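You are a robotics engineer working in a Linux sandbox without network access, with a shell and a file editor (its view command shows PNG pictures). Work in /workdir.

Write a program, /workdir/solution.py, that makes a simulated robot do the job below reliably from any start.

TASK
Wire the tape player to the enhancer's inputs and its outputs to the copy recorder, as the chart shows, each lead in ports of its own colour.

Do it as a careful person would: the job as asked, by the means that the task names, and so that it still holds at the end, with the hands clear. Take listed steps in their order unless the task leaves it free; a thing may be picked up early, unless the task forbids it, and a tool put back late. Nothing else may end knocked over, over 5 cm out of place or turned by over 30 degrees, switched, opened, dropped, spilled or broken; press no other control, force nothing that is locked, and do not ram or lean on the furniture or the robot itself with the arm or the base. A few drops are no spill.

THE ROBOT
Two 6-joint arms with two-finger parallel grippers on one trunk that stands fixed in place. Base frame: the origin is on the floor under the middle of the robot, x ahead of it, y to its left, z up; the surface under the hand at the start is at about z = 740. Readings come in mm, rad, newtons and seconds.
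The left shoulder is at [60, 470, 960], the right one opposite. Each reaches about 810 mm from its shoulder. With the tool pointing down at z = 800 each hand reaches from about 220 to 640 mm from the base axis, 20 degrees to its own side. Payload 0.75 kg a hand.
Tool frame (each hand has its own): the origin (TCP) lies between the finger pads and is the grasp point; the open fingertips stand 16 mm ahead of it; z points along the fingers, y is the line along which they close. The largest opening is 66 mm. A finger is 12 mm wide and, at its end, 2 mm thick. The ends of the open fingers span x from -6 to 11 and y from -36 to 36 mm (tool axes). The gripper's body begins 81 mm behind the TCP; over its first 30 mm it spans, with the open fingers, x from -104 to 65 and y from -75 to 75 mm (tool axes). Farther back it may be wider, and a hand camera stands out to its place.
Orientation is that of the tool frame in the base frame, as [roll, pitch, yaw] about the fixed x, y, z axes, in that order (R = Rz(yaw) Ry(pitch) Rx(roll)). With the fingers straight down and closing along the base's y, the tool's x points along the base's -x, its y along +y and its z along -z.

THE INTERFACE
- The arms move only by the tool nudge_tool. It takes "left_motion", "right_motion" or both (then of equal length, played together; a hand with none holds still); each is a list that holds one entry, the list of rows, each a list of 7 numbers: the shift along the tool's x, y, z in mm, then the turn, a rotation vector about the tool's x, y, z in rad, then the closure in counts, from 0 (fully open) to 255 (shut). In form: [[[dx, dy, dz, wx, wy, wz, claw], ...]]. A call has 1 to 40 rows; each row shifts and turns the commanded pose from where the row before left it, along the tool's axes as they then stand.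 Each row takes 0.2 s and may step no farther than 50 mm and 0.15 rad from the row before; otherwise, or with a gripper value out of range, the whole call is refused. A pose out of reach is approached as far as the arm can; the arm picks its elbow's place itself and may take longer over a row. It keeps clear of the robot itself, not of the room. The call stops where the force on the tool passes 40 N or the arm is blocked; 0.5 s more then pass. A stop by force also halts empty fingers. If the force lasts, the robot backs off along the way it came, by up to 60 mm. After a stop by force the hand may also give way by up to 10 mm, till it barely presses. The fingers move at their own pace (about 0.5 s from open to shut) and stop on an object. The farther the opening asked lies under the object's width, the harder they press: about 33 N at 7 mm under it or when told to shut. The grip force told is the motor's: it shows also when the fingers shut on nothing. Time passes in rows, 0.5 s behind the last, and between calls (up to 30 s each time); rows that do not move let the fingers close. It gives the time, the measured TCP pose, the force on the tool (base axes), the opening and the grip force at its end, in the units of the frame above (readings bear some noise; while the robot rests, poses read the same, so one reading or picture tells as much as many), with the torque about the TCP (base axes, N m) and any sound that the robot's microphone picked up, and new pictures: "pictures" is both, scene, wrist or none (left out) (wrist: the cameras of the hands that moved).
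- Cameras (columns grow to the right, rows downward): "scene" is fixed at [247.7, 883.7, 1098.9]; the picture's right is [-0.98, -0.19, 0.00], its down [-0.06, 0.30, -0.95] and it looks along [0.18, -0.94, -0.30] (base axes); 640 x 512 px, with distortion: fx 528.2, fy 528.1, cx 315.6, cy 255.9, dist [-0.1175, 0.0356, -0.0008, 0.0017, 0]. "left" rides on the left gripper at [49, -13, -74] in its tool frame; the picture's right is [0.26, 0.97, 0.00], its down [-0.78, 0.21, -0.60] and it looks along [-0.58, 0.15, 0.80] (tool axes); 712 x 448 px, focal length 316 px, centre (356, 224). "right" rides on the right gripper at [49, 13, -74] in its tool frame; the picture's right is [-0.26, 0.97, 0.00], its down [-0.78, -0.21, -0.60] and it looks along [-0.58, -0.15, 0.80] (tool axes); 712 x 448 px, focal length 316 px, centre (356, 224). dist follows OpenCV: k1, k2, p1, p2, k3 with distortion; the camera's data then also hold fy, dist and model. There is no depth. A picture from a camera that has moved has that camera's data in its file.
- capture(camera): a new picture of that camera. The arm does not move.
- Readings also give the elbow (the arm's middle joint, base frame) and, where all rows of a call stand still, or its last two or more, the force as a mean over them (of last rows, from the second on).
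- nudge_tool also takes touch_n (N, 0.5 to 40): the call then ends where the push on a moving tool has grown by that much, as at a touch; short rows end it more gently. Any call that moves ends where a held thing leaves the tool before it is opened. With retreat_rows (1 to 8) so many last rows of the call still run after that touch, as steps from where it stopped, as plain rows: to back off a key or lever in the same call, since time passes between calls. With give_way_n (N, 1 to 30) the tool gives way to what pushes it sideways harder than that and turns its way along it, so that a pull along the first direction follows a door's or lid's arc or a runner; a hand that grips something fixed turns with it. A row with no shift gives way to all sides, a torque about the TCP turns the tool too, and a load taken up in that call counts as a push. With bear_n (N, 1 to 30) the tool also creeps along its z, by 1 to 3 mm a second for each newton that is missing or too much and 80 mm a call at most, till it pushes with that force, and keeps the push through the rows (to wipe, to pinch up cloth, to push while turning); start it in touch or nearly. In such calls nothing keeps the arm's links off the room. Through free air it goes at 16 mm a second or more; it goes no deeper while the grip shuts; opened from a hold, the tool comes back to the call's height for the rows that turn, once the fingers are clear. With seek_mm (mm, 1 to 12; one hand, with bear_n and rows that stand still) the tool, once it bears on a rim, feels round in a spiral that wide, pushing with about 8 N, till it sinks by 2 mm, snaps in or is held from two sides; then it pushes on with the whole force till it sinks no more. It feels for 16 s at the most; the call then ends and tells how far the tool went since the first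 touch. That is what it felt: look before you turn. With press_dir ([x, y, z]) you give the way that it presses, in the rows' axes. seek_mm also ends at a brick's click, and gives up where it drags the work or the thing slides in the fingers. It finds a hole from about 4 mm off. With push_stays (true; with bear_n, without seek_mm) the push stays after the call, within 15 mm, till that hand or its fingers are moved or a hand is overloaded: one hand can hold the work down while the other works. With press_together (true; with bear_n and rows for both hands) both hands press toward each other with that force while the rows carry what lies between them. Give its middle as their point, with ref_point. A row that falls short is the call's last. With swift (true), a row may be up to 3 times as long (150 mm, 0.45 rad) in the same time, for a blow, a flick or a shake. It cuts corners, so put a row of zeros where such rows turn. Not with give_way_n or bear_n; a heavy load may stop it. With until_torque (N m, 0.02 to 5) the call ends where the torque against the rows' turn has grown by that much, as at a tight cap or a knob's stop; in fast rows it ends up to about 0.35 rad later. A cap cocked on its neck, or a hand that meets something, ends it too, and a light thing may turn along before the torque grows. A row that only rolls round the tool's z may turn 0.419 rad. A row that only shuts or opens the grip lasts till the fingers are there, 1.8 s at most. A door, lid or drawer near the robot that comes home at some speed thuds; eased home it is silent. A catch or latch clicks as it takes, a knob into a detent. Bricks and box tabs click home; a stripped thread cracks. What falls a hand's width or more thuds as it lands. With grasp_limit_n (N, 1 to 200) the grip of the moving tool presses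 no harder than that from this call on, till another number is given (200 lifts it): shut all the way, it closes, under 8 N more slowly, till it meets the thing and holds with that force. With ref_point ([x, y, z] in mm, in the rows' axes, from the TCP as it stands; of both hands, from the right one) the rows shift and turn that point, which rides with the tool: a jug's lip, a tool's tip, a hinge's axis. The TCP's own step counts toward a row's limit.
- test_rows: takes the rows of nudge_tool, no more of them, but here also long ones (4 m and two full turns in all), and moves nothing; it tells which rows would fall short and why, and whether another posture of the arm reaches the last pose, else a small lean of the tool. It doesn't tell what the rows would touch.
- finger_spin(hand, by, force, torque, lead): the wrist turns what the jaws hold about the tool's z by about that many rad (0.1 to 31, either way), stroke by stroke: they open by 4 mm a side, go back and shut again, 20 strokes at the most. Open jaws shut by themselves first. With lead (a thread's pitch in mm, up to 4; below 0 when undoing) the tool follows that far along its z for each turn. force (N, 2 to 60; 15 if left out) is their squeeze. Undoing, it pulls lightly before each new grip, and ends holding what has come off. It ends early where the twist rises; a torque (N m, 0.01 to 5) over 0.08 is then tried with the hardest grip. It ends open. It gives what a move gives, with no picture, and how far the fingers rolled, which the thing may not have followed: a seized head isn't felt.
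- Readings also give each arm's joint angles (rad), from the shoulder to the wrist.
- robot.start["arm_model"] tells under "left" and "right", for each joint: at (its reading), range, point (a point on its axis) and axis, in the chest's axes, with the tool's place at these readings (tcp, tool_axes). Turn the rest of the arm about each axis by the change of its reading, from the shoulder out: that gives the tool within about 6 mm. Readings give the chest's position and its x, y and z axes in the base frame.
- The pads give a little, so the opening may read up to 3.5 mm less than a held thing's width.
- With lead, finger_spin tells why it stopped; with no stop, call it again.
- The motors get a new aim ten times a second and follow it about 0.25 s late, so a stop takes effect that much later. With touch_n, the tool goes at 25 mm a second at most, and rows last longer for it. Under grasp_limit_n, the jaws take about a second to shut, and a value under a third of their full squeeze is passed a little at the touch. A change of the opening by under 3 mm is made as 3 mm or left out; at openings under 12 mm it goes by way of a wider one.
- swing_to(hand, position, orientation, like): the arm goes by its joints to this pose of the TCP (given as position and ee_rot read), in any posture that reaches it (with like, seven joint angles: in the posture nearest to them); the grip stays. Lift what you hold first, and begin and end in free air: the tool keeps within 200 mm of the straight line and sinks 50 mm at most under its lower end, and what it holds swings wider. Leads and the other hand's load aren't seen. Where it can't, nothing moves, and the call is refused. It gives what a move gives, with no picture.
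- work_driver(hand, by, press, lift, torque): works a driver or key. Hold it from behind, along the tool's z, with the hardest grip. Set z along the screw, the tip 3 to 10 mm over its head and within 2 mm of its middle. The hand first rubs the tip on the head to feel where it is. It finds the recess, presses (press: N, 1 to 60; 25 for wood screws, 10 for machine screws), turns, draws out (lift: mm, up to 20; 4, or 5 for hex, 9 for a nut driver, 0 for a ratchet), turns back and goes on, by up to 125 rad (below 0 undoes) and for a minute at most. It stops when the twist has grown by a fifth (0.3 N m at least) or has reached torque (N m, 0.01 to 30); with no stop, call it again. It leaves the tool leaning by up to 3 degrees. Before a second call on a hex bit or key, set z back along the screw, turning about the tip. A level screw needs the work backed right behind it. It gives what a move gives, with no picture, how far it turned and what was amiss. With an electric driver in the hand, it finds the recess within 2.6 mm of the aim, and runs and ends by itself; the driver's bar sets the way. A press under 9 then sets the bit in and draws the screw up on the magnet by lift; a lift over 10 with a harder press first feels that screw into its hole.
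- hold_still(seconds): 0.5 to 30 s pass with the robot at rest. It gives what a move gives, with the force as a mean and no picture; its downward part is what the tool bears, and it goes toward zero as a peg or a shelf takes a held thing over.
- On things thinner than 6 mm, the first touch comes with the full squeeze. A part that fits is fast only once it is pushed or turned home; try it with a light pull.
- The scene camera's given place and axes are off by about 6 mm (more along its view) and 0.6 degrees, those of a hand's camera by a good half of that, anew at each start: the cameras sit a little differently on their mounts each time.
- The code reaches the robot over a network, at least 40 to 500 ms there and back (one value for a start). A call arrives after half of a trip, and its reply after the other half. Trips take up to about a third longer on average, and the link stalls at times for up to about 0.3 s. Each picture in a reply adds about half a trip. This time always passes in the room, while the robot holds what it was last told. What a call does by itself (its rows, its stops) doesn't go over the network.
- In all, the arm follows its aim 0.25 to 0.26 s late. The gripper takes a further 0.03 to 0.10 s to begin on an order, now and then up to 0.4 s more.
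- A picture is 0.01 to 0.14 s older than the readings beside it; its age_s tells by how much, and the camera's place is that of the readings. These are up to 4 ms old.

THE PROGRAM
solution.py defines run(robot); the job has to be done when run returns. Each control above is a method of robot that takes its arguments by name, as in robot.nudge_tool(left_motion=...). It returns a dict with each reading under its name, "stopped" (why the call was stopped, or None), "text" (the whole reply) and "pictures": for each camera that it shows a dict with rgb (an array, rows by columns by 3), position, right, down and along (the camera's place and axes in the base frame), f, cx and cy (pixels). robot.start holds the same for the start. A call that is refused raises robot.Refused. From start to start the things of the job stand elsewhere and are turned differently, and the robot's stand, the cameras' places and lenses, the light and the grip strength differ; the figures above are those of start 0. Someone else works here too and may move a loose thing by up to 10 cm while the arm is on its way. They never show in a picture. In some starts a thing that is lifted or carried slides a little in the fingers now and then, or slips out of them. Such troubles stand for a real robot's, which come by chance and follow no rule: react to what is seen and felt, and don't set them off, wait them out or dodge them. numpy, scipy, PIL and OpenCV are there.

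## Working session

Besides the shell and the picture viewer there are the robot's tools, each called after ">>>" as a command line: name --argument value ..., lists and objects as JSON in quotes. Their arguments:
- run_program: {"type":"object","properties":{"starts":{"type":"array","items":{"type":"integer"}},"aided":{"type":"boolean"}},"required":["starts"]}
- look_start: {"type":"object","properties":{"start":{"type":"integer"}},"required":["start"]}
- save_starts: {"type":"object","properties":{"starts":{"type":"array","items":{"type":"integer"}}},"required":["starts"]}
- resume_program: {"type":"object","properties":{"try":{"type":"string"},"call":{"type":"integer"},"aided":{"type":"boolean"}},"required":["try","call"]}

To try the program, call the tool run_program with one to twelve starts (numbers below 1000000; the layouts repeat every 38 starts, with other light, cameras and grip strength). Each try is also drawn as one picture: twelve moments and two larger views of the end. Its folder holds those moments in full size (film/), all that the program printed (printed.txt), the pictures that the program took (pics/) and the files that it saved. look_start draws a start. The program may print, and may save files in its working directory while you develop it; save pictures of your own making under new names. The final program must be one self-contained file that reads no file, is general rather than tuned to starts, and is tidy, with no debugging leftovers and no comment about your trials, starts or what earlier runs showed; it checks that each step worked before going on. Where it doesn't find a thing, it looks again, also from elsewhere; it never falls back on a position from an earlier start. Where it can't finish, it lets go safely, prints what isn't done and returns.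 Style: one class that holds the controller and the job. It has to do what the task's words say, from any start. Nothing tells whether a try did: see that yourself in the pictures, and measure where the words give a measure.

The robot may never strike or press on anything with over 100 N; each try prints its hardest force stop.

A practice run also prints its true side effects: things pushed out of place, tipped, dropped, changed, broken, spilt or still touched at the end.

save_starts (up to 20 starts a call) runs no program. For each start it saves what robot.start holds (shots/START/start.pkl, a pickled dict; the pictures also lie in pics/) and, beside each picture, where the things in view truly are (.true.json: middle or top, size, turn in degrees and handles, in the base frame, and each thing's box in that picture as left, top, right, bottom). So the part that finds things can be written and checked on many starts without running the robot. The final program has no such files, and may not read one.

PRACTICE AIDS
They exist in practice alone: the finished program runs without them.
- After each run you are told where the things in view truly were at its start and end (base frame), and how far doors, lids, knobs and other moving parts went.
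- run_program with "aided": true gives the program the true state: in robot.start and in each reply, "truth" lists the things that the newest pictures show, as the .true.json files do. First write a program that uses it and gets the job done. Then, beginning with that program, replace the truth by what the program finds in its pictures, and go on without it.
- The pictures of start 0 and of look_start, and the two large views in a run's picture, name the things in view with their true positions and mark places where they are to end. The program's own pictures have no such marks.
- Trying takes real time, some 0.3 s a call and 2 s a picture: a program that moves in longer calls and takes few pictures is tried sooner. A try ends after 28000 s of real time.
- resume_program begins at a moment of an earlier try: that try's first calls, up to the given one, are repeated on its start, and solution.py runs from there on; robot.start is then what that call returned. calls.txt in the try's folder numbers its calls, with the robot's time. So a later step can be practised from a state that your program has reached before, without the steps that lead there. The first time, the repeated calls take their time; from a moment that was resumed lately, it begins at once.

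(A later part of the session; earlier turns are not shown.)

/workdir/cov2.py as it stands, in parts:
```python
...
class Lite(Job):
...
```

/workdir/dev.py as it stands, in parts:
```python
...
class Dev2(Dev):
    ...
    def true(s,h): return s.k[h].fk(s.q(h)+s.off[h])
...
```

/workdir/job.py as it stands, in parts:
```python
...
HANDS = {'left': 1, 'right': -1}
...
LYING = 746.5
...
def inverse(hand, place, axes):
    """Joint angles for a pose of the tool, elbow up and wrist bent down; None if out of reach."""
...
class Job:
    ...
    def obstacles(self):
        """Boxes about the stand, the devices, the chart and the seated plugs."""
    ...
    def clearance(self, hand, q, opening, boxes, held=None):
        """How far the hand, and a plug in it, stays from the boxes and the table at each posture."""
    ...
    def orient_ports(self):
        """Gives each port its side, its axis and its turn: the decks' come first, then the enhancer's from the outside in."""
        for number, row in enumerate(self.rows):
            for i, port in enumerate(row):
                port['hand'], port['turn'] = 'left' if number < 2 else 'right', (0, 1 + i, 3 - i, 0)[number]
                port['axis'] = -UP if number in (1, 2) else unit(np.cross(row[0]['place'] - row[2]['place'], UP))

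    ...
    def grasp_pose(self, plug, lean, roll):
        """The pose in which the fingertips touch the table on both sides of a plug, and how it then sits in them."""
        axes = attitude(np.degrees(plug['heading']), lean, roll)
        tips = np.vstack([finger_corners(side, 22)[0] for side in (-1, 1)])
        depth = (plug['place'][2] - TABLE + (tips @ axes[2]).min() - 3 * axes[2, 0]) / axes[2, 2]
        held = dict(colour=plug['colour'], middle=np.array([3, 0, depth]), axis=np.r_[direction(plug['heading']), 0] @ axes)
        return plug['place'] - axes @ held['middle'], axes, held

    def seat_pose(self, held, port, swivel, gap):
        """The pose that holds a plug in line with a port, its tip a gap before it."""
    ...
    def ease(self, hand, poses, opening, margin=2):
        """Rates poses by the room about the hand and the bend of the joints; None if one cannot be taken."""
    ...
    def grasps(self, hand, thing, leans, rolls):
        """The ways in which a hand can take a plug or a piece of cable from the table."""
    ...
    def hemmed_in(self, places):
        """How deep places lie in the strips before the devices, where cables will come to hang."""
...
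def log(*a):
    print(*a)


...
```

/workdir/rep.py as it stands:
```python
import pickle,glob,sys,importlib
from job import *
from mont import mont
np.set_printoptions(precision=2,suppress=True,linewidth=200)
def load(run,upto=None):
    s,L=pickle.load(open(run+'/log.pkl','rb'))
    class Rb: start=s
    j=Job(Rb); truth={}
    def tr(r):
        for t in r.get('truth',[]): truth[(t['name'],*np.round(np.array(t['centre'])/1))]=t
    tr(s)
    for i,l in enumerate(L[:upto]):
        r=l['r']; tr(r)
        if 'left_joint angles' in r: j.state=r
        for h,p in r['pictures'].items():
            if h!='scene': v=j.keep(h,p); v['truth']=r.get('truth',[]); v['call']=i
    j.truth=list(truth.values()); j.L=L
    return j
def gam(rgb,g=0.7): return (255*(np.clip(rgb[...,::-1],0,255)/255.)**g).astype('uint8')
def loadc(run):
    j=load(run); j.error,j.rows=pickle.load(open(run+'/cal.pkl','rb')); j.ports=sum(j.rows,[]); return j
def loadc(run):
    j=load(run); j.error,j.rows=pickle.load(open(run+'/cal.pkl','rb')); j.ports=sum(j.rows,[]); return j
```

```bash
cd /workdir; cat > t12.py <<'E'
import json,glob,numpy as np
for s in range(38):
    T=sum([json.load(open(f))['things'] for f in glob.glob(f'shots/{s}/pics/*.true.json')],[])
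    D={}
    for t in T:
        if 'lead' in t['name'] or 'plug' in t['name']: continue
        D[t['name']]=t
    print(s,[(k[:12],[int(v) for v in t['centre'][:2]],t.get('yaw')) for k,t in D.items()][:5])
E
python3 t12.py | cut -c1-200 | head -5; cat > t13.py <<'E'
import pickle,glob,numpy as np
seen={}
for f in sorted(glob.glob('runs/02[3-9]*/cal.pkl')):
    n=int(f.split('start')[1].split('/')[0])%38
    e,r=pickle.load(open(f,'rb'))
    if len(r)==4: seen[n]=f,r
for n in sorted(seen):
    f,r=seen[n]; P=lambda p:np.round(p['place'][:2]).astype(int).tolist()
    print(n,f[5:16],'plR',P(r[0][2]),'inW',P(r[1][0]),'inR',P(r[1][2]),'outY',P(r[2][0]),'outW',P(r[2][2]),'recY',P(r[3][1]), 'spanR',round(np.linalg.norm(r[0][2]['place']-r[1][2]['place'])),'spanY',round(np.linalg.norm(r[0][0]['place']-r[1][1]['place'])))
E
python3 t13.py
```

```text
0 []
1 []
2 []
3 []
4 []
0 024_start38 plR [552, 215] inW [566, 75] inR [566, -16] outY [565, -76] outW [564, -166] recY [530, -345] spanR 231 spanY 276
1 026_start77 plR [537, 159] inW [561, 15] inR [575, -74] outY [584, -134] outW [598, -223] recY [537, -397] spanR 236 spanY 281
2 026_start78 plR [489, 316] inW [541, 187] inR [544, 97] outY [546, 37] outW [549, -53] recY [488, -228] spanR 226 spanY 269
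3 024_start41 plR [547, 173] inW [543, 33] inR [551, -57] outY [557, -117] outW [565, -206] recY [556, -383] spanR 229 spanY 275
4 024_start42 plR [448, 261] inW [490, 129] inR [489, 39] outY [489, -21] outW [489, -110] recY [443, -281] spanR 225 spanY 269
5 024_start43 plR [434, 265] inW [459, 122] inR [458, 32] outY [458, -28] outW [456, -118] recY [435, -286] spanR 235 spanY 280
6 024_start44 plR [497, 313] inW [523, 183] inR [511, 93] outY [504, 34] outW [493, -56] recY [497, -243] spanR 220 spanY 266
7 024_start45 plR [495, 207] inW [538, 81] inR [533, -9] outY [530, -70] outW [525, -160] recY [496, -349] spanR 219 spanY 265
8 024_start46 plR [494, 221] inW [527, 90] inR [527, 0] outY [527, -60] outW [527, -151] recY [490, -336] spanR 224 spanY 268
10 024_start48 plR [494, 115] inW [501, -24] inR [510, -114] outY [516, -174] outW [524, -263] recY [505, -434] spanR 229 spanY 274
11 027_start49 plR [543, 307] inW [581, 180] inR [585, 90] outY [588, 30] outW [592, -60] recY [544, -238] spanR 222 spanY 267
12 026_start88 plR [550, 173] inW [576, 53] inR [587, -37] outY [594, -96] outW [606, -186] recY [550, -369] spanR 213 spanY 257
14 027_start52 plR [532, 161] inW [593, 35] inR [583, -55] outY [577, -115] outW [567, -204] recY [537, -387] spanR 222 spanY 268
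15 026_start53 plR [474, 172] inW [528, 32] inR [528, -59] outY [528, -119] outW [528, -209] recY [492, -390] spanR 237 spanY 279
16 024_start54 plR [480, 120] inW [524, -16] inR [520, -107] outY [516, -167] outW [511, -257] recY [508, -432] spanR 230 spanY 275
17 026_start55 plR [465, 165] inW [531, 32] inR [532, -58] outY [532, -118] outW [533, -207] recY [499, -388] spanR 233 spanY 275
18 026_start56 plR [482, 213] inW [500, 79] inR [503, -12] outY [504, -72] outW [507, -162] recY [480, -333] spanR 226 spanY 270
19 026_start57 plR [526, 163] inW [567, 30] inR [565, -61] outY [563, -121] outW [561, -211] recY [540, -388] spanR 227 spanY 271
20 027_start58 plR [536, 170] inW [594, 47] inR [598, -44] outY [602, -104] outW [607, -194] recY [546, -371] spanR 223 spanY 266
21 026_start59 plR [499, 267] inW [523, 135] inR [511, 46] outY [503, -13] outW [491, -102] recY [502, -288] spanR 221 spanY 267
22 027_start60 plR [531, 169] inW [593, 37] inR [593, -53] outY [594, -113] outW [595, -203] recY [549, -382] spanR 230 spanY 274
23 027_start61 plR [440, 105] inW [460, -4] inR [465, -94] outY [468, -154] outW [473, -244] recY [446, -448] spanR 200 spanY 245
24 027_start62 plR [449, 270] inW [445, 142] inR [447, 53] outY [447, -7] outW [449, -97] recY [442, -284] spanR 217 spanY 262
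25 027_start63 plR [539, 212] inW [567, 75] inR [558, -15] outY [553, -75] outW [544, -165] recY [527, -348] spanR 228 spanY 273
26 027_start64 plR [483, 218] inW [524, 79] inR [522, -11] outY [521, -71] outW [519, -161] recY [493, -339] spanR 232 spanY 276
27 027_start65 plR [450, 261] inW [496, 121] inR [499, 30] outY [501, -30] outW [504, -120] recY [443, -297] spanR 236 spanY 280
28 027_start66 plR [546, 170] inW [588, 35] inR [585, -55] outY [584, -116] outW [581, -206] recY [534, -375] spanR 229 spanY 273
29 027_start67 plR [544, 154] inW [614, 32] inR [609, -58] outY [607, -118] outW [603, -208] recY [535, -380] spanR 222 spanY 265
30 027_start68 plR [472, 212] inW [531, 86] inR [532, -5] outY [533, -65] outW [533, -155] recY [500, -336] spanR 225 spanY 269
```

```bash
cd /workdir; cat > t14.py <<'E'
from cov2 import *
import job
runs=sys.argv[1:]
for run in runs:
    j=Lite('runs/'+run); j.orient_ports()
    for p in j.ports: p['filled']=not p['axis'][2] and p['hand']=='left'
    print(run)
    for k in (3,4,5):
        port=j.ports[k]; ob=Job.obstacles(j); j.obstacles=lambda ob=ob:ob
        anchor=j.anchor(port)
        for hand in HANDS:
            R=[]
            for lean in range(17,53,5):
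                held=j.grasp_pose(dict(colour='red',place=np.array([0,0,LYING]),heading=0),lean,0)[2]; ok=[]
                for sw in range(-70,71,5):
                    r=j.ease(hand,[j.seat_pose(held,port,sw,g) for g in (-13,30)],20)
                    if r: ok.append(r[0]-abs(sw)/25)
                R.append(max(ok,default=-4))
            s=''
            if hand=='right' and max(R)>0:
                for bendmax in (20,45,75):
                    n=0; best=None
                    for x in range(260,int(anchor[0])-40,15):
                        for y in range(int(anchor[1])-360,int(anchor[1]),15):
                            d=np.array([x,y])-anchor[:2]
                            if not 250<np.linalg.norm(d)<345 or j.hemmed_in(np.array([x,y]))>-10: continue
                            o=d+[60,0]; nat=np.arctan2(o[1],o[0])
                            for b in (bendmax,):
                                for g in j.grasps(hand,dict(colour='red',place=np.array([x,y,LYING]),heading=nat+np.radians(b),behind=0),(32,),(0,)):
                                    n+=g['rating']>7.5
                                    if best is None or g['rating']>best[0]: best=round(g['rating'],1),x,y,round(np.degrees(nat)+b)
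                    s+=f' b{bendmax}:{n} {best}'
            print(' ',port['colour'][0],hand[0],np.round(R,1),s)
        port['filled']=True; del j.obstacles
E
time python3 t14.py 027_start60 027_start67 026_start77 024_start48 027_start61
```

```text
027_start60
  w l [-4.  -4.   8.1  8.2  8.3  8.4  8.4  8.3] 
  w r [-4.  -4.   6.3  6.4  6.1  6.4  5.4 -4. ]  b20:3 (9.2, 395, -102, -83) b45:32 (9.2, 320, -57, -74) b75:70 (9.2, 305, -42, -48)
  y l [-4.  -4.   7.5  7.6  7.8  7.5  7.4  7.1] 
  y r [-4.  -4.   8.   8.   8.1  8.   7.9  7.6]  b20:0 None b45:5 (9.2, 395, -57, -58) b75:38 (9.2, 320, -12, -44)
  r l [-4.  -4.  -4.   5.1  4.8 -4.  -4.  -4. ] 
  r r [-4.  -4.   8.2  8.2  8.3  8.4  8.5  8.6]  b20:37 (9.2, 290, -72, -107) b45:69 (9.2, 275, -57, -86) b75:84 (9.2, 305, -87, -48)
027_start67
  w l [-4.  -4.   7.6  7.5  7.6  7.6 -4.  -4. ] 
  w r [-4. -4. -4. -4.  5. -4. -4. -4.]  b20:4 (9.2, 380, -102, -89) b45:36 (9.2, 320, -57, -78) b75:74 (9.2, 305, -42, -52)
  y l [-4.  -4.  -4.  -4.   5.8  6.3  5.8 -4. ] 
  y r [-4.  -4.   7.3  7.3  7.5  7.8  7.5  7.1]  b20:0 None b45:6 (9.2, 410, -72, -58) b75:49 (9.2, 320, -12, -48)
  r l [-4 -4 -4 -4 -4 -4 -4 -4] 
  r r [-4.  -4.   8.2  8.2  8.3  8.4  8.5  8.4]  b20:41 (9.2, 290, -71, -111) b45:75 (9.2, 275, -56, -90) b75:93 (9.2, 305, -86, -52)
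026_start77
  w l [-4.  -4.   8.2  8.3  8.4  8.5  8.6  8.6] 
  w r [-4.  -4.   8.   8.1  8.2  8.1  8.   7.9]  b20:8 (9.2, 365, -97, -90) b45:33 (9.2, 305, -52, -78) b75:65 (9.2, 305, -52, -48)
  y l [-4.  -4.   7.1  7.1  7.3  7.7  7.5  6.7] 
  y r [-4.  -4.   8.2  8.2  8.3  8.4  8.5  8.6]  b20:0 None b45:7 (9.2, 365, -52, -64) b75:40 (9.2, 305, -7, -48)
  r l [-4 -4 -4 -4 -4 -4 -4 -4] 
  r r [-4.  -4.   8.2  8.2  8.3  8.4  8.6  8.7]  b20:35 (9.2, 305, -82, -105) b45:64 (9.2, 275, -52, -89) b75:83 (9.2, 305, -82, -50)
024_start48
  w l [-4.  -4.   8.2  8.3  8.4  8.5  8.6  8.6] 
  w r [-4.  -4.   8.2  8.3  8.4  8.5  8.6  8.8]  b20:38 (9.2, 275, -96, -102) b45:52 (np.float64(9.2), 275, -51, -82) b75:55 (9.2, 305, -126, -39)
  y l [-4.  -4.   7.6  7.6  7.7  7.8  7.8  7.3] 
  y r [-4.  -4.   8.2  8.2  8.3  8.4  8.6  8.7]  b20:15 (np.float64(9.2), 275, -51, -102) b45:29 (9.2, 290, -66, -73) b75:45 (9.2, 305, -81, -40)
  r l [-4.  -4.   4.5  4.8  5.2 -4.  -4.  -4. ] 
  r r [-4.  -4.   8.2  8.2  8.2  8.2  8.4  8.5]  b20:58 (9.2, 275, -141, -102) b45:68 (9.2, 275, -81, -84) b75:61 (9.2, 305, -171, -39)
027_start61
  w l [-4.  -4.   8.2  8.3  8.3  8.4  8.6  8.7] 
  w r [-4.  -4.   8.2  8.3  8.3  8.4  8.6  8.7]  b20:47 (9.2, 260, -46, -101) b45:33 (9.2, 290, -91, -65) b75:33 (9.2, 305, -166, -28)
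  y l [-4.  -4.   8.2  8.3  8.4  8.5  8.6  8.6] 
  y r [-4.  -4.   8.2  8.3  8.4  8.5  8.6  8.8]  b20:31 (9.2, 275, -107, -88) b45:29 (np.float64(9.2), 290, -47, -64) b75:30 (9.2, 305, -122, -27)
  r l [-4.  -4.   7.6  7.7  7.8  7.8  7.8  7.5] 
  r r [-4.  -4.   8.2  8.3  8.4  8.5  8.5  8.7]  b20:51 (9.2, 260, -91, -102) b45:35 (9.2, 290, -151, -64) b75:35 (9.2, 305, -211, -28)
real	0m27.938s
user	0m15.670s
sys	0m2.063s
```

```bash
cd /workdir; cat > t15.py <<'E'
import re,glob,numpy as np,collections,pickle
C=collections.Counter()
for f in sorted(glob.glob('runs/02[67]*/out.txt')):
    run=f.split('/')[1]; side='left'; cur=None; n=0; L=None
    lines=open(f).read().split('\n')
    for k,l in enumerate(lines):
        w=l.split()
        if len(w)<2: continue
        if w[1]=='plan':
            cur=None
            if w[-1]=='direct':
                C[w[4],w[-3]]+=1
                side='left' if n<6 else 'right'
                if w[2]!=side: cur=[run,int(w[0]),w[2],w[3],w[4],w[-3]]
        if w[1]=='seating' and cur and len(cur)==6:
            if L is None: L=pickle.load(open(f'runs/{run}/log.pkl','rb'))[1]
            h=cur[2]; i=int(w[0])
            q=lambda i:np.round(next(x['r'][h+'_joint angles'] for x in L[i::-1] if h+'_joint angles' in x['r']),1)[[4,6]].tolist()
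            cur+=[w[-1],q(i-1),q(i+1)]; print(cur)
        if 'push' in l and 'snap' in l:
            n+=1
            if cur: print('   snap',w[0])
    print(run,'calls',lines[-2].split()[0] if len(lines)>1 else '')
print(sorted(C.items()))
E
python3 t15.py | cut -c1-150
```

```text
026_start49 calls Not
['026_start52', 774, 'right', 'white', 'deck', '40', '-30)', [-0.8, 2.6], [-1.8, 1.8]]
   snap 797
026_start52 calls Not
026_start53 calls 617
026_start55 calls 697
026_start56 calls 633
['026_start57', 358, 'right', 'red', 'enh', '37', '0)', [-0.1, 2.9], [-1.1, -1.5]]
   snap 390
026_start57 calls 623
['026_start58', 445, 'right', 'red', 'enh', '32', '0)', [-0.3, 2.7], [-1.2, -1.4]]
   snap 468
026_start58 calls Not
026_start59 calls 529
['026_start60', 616, 'right', 'red', 'deck', '40', '-30)', [-0.6, 2.4], [-1.4, 1.6]]
   snap 639
026_start60 calls Not
['026_start77', 320, 'right', 'yellow', 'enh', '32', '0)', [-0.5, 2.3], [-1.2, -1.4]]
   snap 377
['026_start77', 459, 'right', 'red', 'enh', '32', '0)', [-0.6, 1.3], [-1.3, -1.3]]
   snap 493
026_start77 calls 804
026_start78 calls 998
['026_start88', 492, 'right', 'red', 'enh', '32', '0)', [-0.3, 2.5], [-1.3, -1.5]]
   snap 518
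026_start88 calls 797
027_start49 calls 603
027_start52 calls 848
027_start58 calls 648
['027_start60', 618, 'right', 'yellow', 'deck', '40', '-30)', [-0.8, 2.3], [-1.5, 1.7]]
   snap 645
['027_start60', 867, 'left', 'red', 'enh', '32', 'None', [0.1, -0.2], [0.5, -1.1]]
['027_start60', 892, 'left', 'red', 'enh', '32', 'None', [0.1, -0.3], [0.5, -1.1]]
['027_start60', 917, 'left', 'red', 'enh', '32', 'None', [0.1, -0.4], [0.5, -1.1]]
['027_start60', 942, 'left', 'red', 'enh', '32', 'None', [0.2, -0.5], [0.5, -1.1]]
['027_start60', 967, 'left', 'red', 'enh', '32', 'None', [0.1, -0.3], [0.5, -1.1]]
['027_start60', 992, 'left', 'red', 'enh', '32', 'None', [0.2, -0.5], [0.5, -1.1]]
027_start60 calls Not
['027_start61', 806, 'right', 'white', 'deck', '40', '-30)', [-1.1, 2.6], [-2.2, 2.2]]
   snap 828
027_start61 calls Not
027_start62 calls 740
027_start63 calls 637
027_start64 calls 750
['027_start65', 711, 'right', 'red', 'deck', '40', '-10)', [-0.4, 2.7], [-1.2, 2.0]]
   snap 734
['027_start65', 1282, 'left', 'yellow', 'enh', '32', 'None', [0.7, -2.0], [1.1, -1.8]]
027_start65 calls Not
027_start66 calls 818
['027_start67', 382, 'right', 'white', 'enh', '37', '-30)', [-0.5, 2.2], [-0.7, -2.4]]
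['027_start67', 422, 'right', 'white', 'enh', '37', 'None', [-1.0, 1.5], [-0.8, 1.9]]
['027_start67', 517, 'right', 'white', 'enh', '37', 'None', [-0.9, 1.2], [-0.8, 1.9]]
['027_start67', 869, 'right', 'yellow', 'deck', '40', '-30)', [-0.8, 2.3], [-1.6, 1.6]]
   snap 894
['027_start67', 932, 'right', 'white', 'deck', '40', '-30)', [-0.5, 2.5], [-1.8, 1.8]]
   snap 954
027_start67 calls Not
027_start68 calls 661
[(('deck', '22'), 5), (('deck', '28'), 3), (('deck', '34'), 25), (('deck', '40'), 112), (('enh', '32'), 46), (('enh', '37'), 57), (('enh', '42'), 64)]
```

```bash
cd /workdir; cat > t16.py <<'E'
from cov2 import *
for run,k,hand in (('027_start67',3,'left'),('027_start67',4,'left'),('027_start58',3,'left')):
    j=Lite('runs/'+run); j.orient_ports()
    for i,p in enumerate(j.ports): p['filled']=i!=k and not (k<i<6)
    port=j.ports[k]; print(run,port['colour'],port['place'])
    for lean in (32,42):
        held=j.grasp_pose(dict(colour='red',place=np.array([0,0,LYING]),heading=0),lean,0)[2]
        for sw in range(-15,31,5):
            Q=[inverse(hand,*j.seat_pose(held,port,sw,g)) for g in (-13,30)]
            if any(q is None for q in Q): continue
            rooms=[j.clearance(hand,np.array(Q),20,[b]).min() for b in j.obstacles()]
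            print('  ',lean,sw,np.round(Q[0][2:],2),round(min(rooms),1),int(np.argmin(rooms)))
E
python3 t16.py
```

```text
027_start67 white [613.65  32.19 789.8 ]
   32 -5 [ 0.67 -1.1   0.9  -1.59] 6.0 3
   32 0 [ 0.82 -1.17  0.78 -1.55] 6.0 3
   32 5 [ 0.94 -1.23  0.67 -1.52] 4.5 1
   32 10 [ 1.02 -1.31  0.56 -1.5 ] -1.6 1
   32 15 [ 1.09 -1.39  0.46 -1.47] -7.1 1
   32 20 [ 1.15 -1.48  0.36 -1.43] -12.3 1
   32 25 [ 1.19 -1.61  0.26 -1.37] -14.8 1
   32 30 [ 1.22 -1.79  0.17 -1.24] -16.0 1
   42 -5 [ 0.49 -0.8   0.99 -1.89] 6.8 3
   42 0 [ 0.67 -0.82  0.85 -1.88] 6.8 3
   42 5 [ 0.8  -0.83  0.74 -1.91] 4.7 1
   42 10 [ 0.89 -0.83  0.63 -1.97] -1.0 1
   42 15 [ 0.96 -0.81  0.54 -2.04] -4.0 1
   42 20 [ 1.01 -0.76  0.45 -2.15] -8.2 1
   42 25 [ 1.05 -0.66  0.37 -2.31] -11.9 1
   42 30 [ 1.08 -0.49  0.3  -2.54] -12.6 1
027_start67 yellow [611.37 -12.83 789.81]
   32 5 [ 0.52 -1.03  0.8  -1.78] 6.1 3
   32 10 [ 0.7  -1.09  0.67 -1.74] 5.8 1
   32 15 [ 0.81 -1.14  0.55 -1.72] -3.1 1
   32 20 [ 0.89 -1.18  0.44 -1.73] -4.0 1
   32 25 [ 0.96 -1.21  0.34 -1.75] -4.0 1
   32 30 [ 1.   -1.21  0.23 -1.8 ] -4.0 1
   42 15 [ 0.6  -0.67  0.71 -2.18] 6.8 3
   42 20 [ 0.7  -0.64  0.6  -2.27] 6.8 3
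   42 25 [ 0.77 -0.56  0.51 -2.39] 6.8 3
   42 30 [ 0.82 -0.44  0.44 -2.57] 6.8 3
027_start58 white [593.67  46.62 789.92]
   32 -15 [ 0.61 -1.08  1.09 -1.52] 6.0 3
   32 -10 [ 0.8  -1.14  0.97 -1.46] 6.0 3
   32 -5 [ 0.93 -1.21  0.85 -1.43] 6.0 3
   32 0 [ 1.04 -1.28  0.75 -1.39] 6.0 3
   32 5 [ 1.13 -1.36  0.65 -1.36] 6.0 3
   32 10 [ 1.2  -1.45  0.55 -1.32] 2.0 1
   32 15 [ 1.26 -1.57  0.46 -1.26] -2.6 1
   32 20 [ 1.31 -1.71  0.37 -1.18] -6.8 1
   32 25 [ 1.35 -1.89  0.28 -1.06] -10.6 1
   32 30 [ 1.37 -2.18  0.21 -0.84] -13.9 1
   42 -15 [ 0.48 -0.84  1.14 -1.73] 6.7 3
   42 -10 [ 0.69 -0.87  1.   -1.71] 6.7 3
   42 -5 [ 0.83 -0.9   0.88 -1.71] 6.7 3
   42 0 [ 0.94 -0.92  0.77 -1.73] 6.7 3
   42 5 [ 1.02 -0.94  0.67 -1.77] 6.7 3
   42 10 [ 1.09 -0.95  0.57 -1.81] 2.3 1
   42 15 [ 1.15 -0.95  0.48 -1.88] -2.2 1
   42 20 [ 1.2  -0.92  0.39 -1.97] -6.3 1
   42 25 [ 1.23 -0.85  0.3  -2.11] -9.9 1
   42 30 [ 1.25 -0.68  0.23 -2.34] -12.9 1
```

```bash
cd /workdir; sed -i 's/np.round(Q\[0\]\[2:\],2)/np.round(Q[0]-j.error[hand][:6],2)/; s/range(-15,31,5)/range(-15,21,5)/' t16.py; python3 t16.py | head -20; python3 -c "
import pickle,numpy as np,glob
for r in ('027_start67','027_start58','027_start60','027_start66','027_start52'):
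    e,_=pickle.load(open('runs/'+r+'/cal.pkl','rb')); print(r,np.round(np.degrees(e['left'][:6]),1),np.round(np.degrees(e['right'][:6]),1))"
```

```text
027_start67 white [613.65  32.19 789.8 ]
   32 -5 [ 0.88  1.23  0.66 -1.12  0.93 -1.61] 6.0 3
   32 0 [ 0.87  1.15  0.81 -1.18  0.81 -1.57] 6.0 3
   32 5 [ 0.85  1.1   0.93 -1.25  0.7  -1.54] 4.5 1
   32 10 [ 0.83  1.06  1.01 -1.32  0.59 -1.51] -1.6 1
   32 15 [ 0.8   1.02  1.08 -1.4   0.49 -1.48] -7.1 1
   32 20 [ 0.78  1.    1.14 -1.5   0.39 -1.44] -12.3 1
   42 -5 [ 0.85  1.26  0.48 -0.81  1.02 -1.9 ] 6.8 3
   42 0 [ 0.84  1.17  0.66 -0.83  0.88 -1.9 ] 6.8 3
   42 5 [ 0.82  1.11  0.79 -0.84  0.77 -1.93] 4.7 1
   42 10 [ 0.8   1.07  0.88 -0.84  0.66 -1.98] -1.0 1
   42 15 [ 0.78  1.03  0.95 -0.82  0.56 -2.06] -4.0 1
   42 20 [ 0.76  1.01  1.   -0.77  0.47 -2.17] -8.2 1
027_start67 yellow [611.37 -12.83 789.81]
   32 5 [ 0.9   1.3   0.51 -1.04  0.83 -1.8 ] 6.1 3
   32 10 [ 0.88  1.21  0.69 -1.1   0.7  -1.76] 5.8 1
   32 15 [ 0.86  1.16  0.8  -1.15  0.58 -1.74] -3.1 1
   32 20 [ 0.84  1.12  0.88 -1.19  0.47 -1.74] -4.0 1
   42 15 [ 0.84  1.21  0.59 -0.69  0.73 -2.2 ] 6.8 3
   42 20 [ 0.82  1.16  0.69 -0.65  0.63 -2.29] 6.8 3
027_start67 [-0.  -0.3  0.6  0.6 -1.6  1. ] [-0.4 -0.1 -0.   0.6  0.2  3. ]
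027_start58 [-1.6  0.1 -0.2  1.9  1.4 -1.6] [ 2.4  0.5 -0.8 -4.7 -2.6 -2.7]
027_start60 [-1.2  0.2 -0.2  1.9  0.4  2.5] [ 1.2  0.4 -0.6 -2.2 -1.5  0.4]
027_start66 [ 0.6 -0.   0.  -2.9  1.   0.7] [ 1.2 -0.4  0.5 -2.1 -1.7  0.8]
027_start52 [ 1.4  0.2 -0.3 -2.9 -0.5  1. ] [-2.  -0.5  0.7  4.   1.  -2.3]
```

```bash
cd /workdir; head -20 ed26.py; cat t11.py
```

```text
s=open('old/job_v25.py').read()
def rep(a,b,n=1):
    global s
    assert s.count(a)==n,(s.count(a),a)
    s=s.replace(a,b)
def between(a,b,new):
    global s
    i=s.index(a); j=s.index(b,i)
    s=s[:i]+new+s[j:]
rep("PITCH = 45.0\n","SWEEP = ((110, -30, 330, -45, 10), (250, -30, 330, -110, 0), (250, 330, 370, -90, -30), (110, 400, 370, -90, -30))\nPITCH = 45.0\n")
rep("def find_plugs(chart, doubt=0.0):","def find_plugs(chart, least=1.02):")
rep("if shape[best] > 0.65 - doubt and score[best] > 0.85 - doubt:","if shape[best] > least - 0.25 and score[best] > least:")
rep("find_plugs(chart, 0.15)","find_plugs(chart, 0.72)")
rep('''def plug_outline(middles, axes):''','''def find_pieces(chart, colour):
    """Straight pieces of cable of one colour, each taken both ways."""
    tint = cv2.GaussianBlur(chart[..., COLOURS.index(colour)], (0, 0), 1.0)
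    cells = np.argwhere(tint > 0.5)
    cells = cells[np.argsort(-tint[tuple(cells.T)])]
    headings, pieces = np.radians(np.arange(0, 180, 10)), []
    for place in cells[np.unique(cells // 15, axis=0, return_index=True)[1]] + CHART_CORNER:
from rep import *
for d in sorted(glob.glob('runs/027*')):
    s,L=pickle.load(open(d+'/log.pkl','rb')); cmd={}; ev=[]; Q=[]
    for i,l in enumerate(L):
        r=l['r']; kw=l['kw']
        if l['name']=='swing_to': h=kw['hand']; cmd[h]=np.array(kw['position']),Rotation.from_euler('xyz',kw['orientation']).as_matrix()
        elif l['name']=='nudge_tool':
            h='left' if 'left_motion' in kw else 'right'; p,R=cmd[h]
            for row in kw[h+'_motion'][0]: p=p+R@row[:3]; R=R@spin(row[3:6])
            q=np.array(r[h+'_joint angles'])[JOINTS]
            if 'now the measured' in r['text']: p,R=forward(h,q); ev.append(f'{i+1}reset')
            cmd[h]=p,R; qc=inverse(h,p,R)
            dev=np.abs((q-qc+np.pi)%(2*np.pi)-np.pi).max() if qc is not None else 9
            Q.append(np.r_[q,dev])
            if dev>0.12: ev.append(f'{i+1}:{dev:.2f}(e{q[2]:.1f} r{q[3]:.1f} w{q[4]:.1f})')
    Q=np.array(Q); print(d[-2:],'elbow',Q[:,2].max(),(Q[:,2]>2.7).sum(),'roll',np.abs(Q[:,3]).max(),(np.abs(Q[:,3])>1.9).sum(),'wrist',Q[:,4].min(),'dev99 %.3f'%np.percentile(Q[:,6],99),len(ev),' '.join(ev[:5]))
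```

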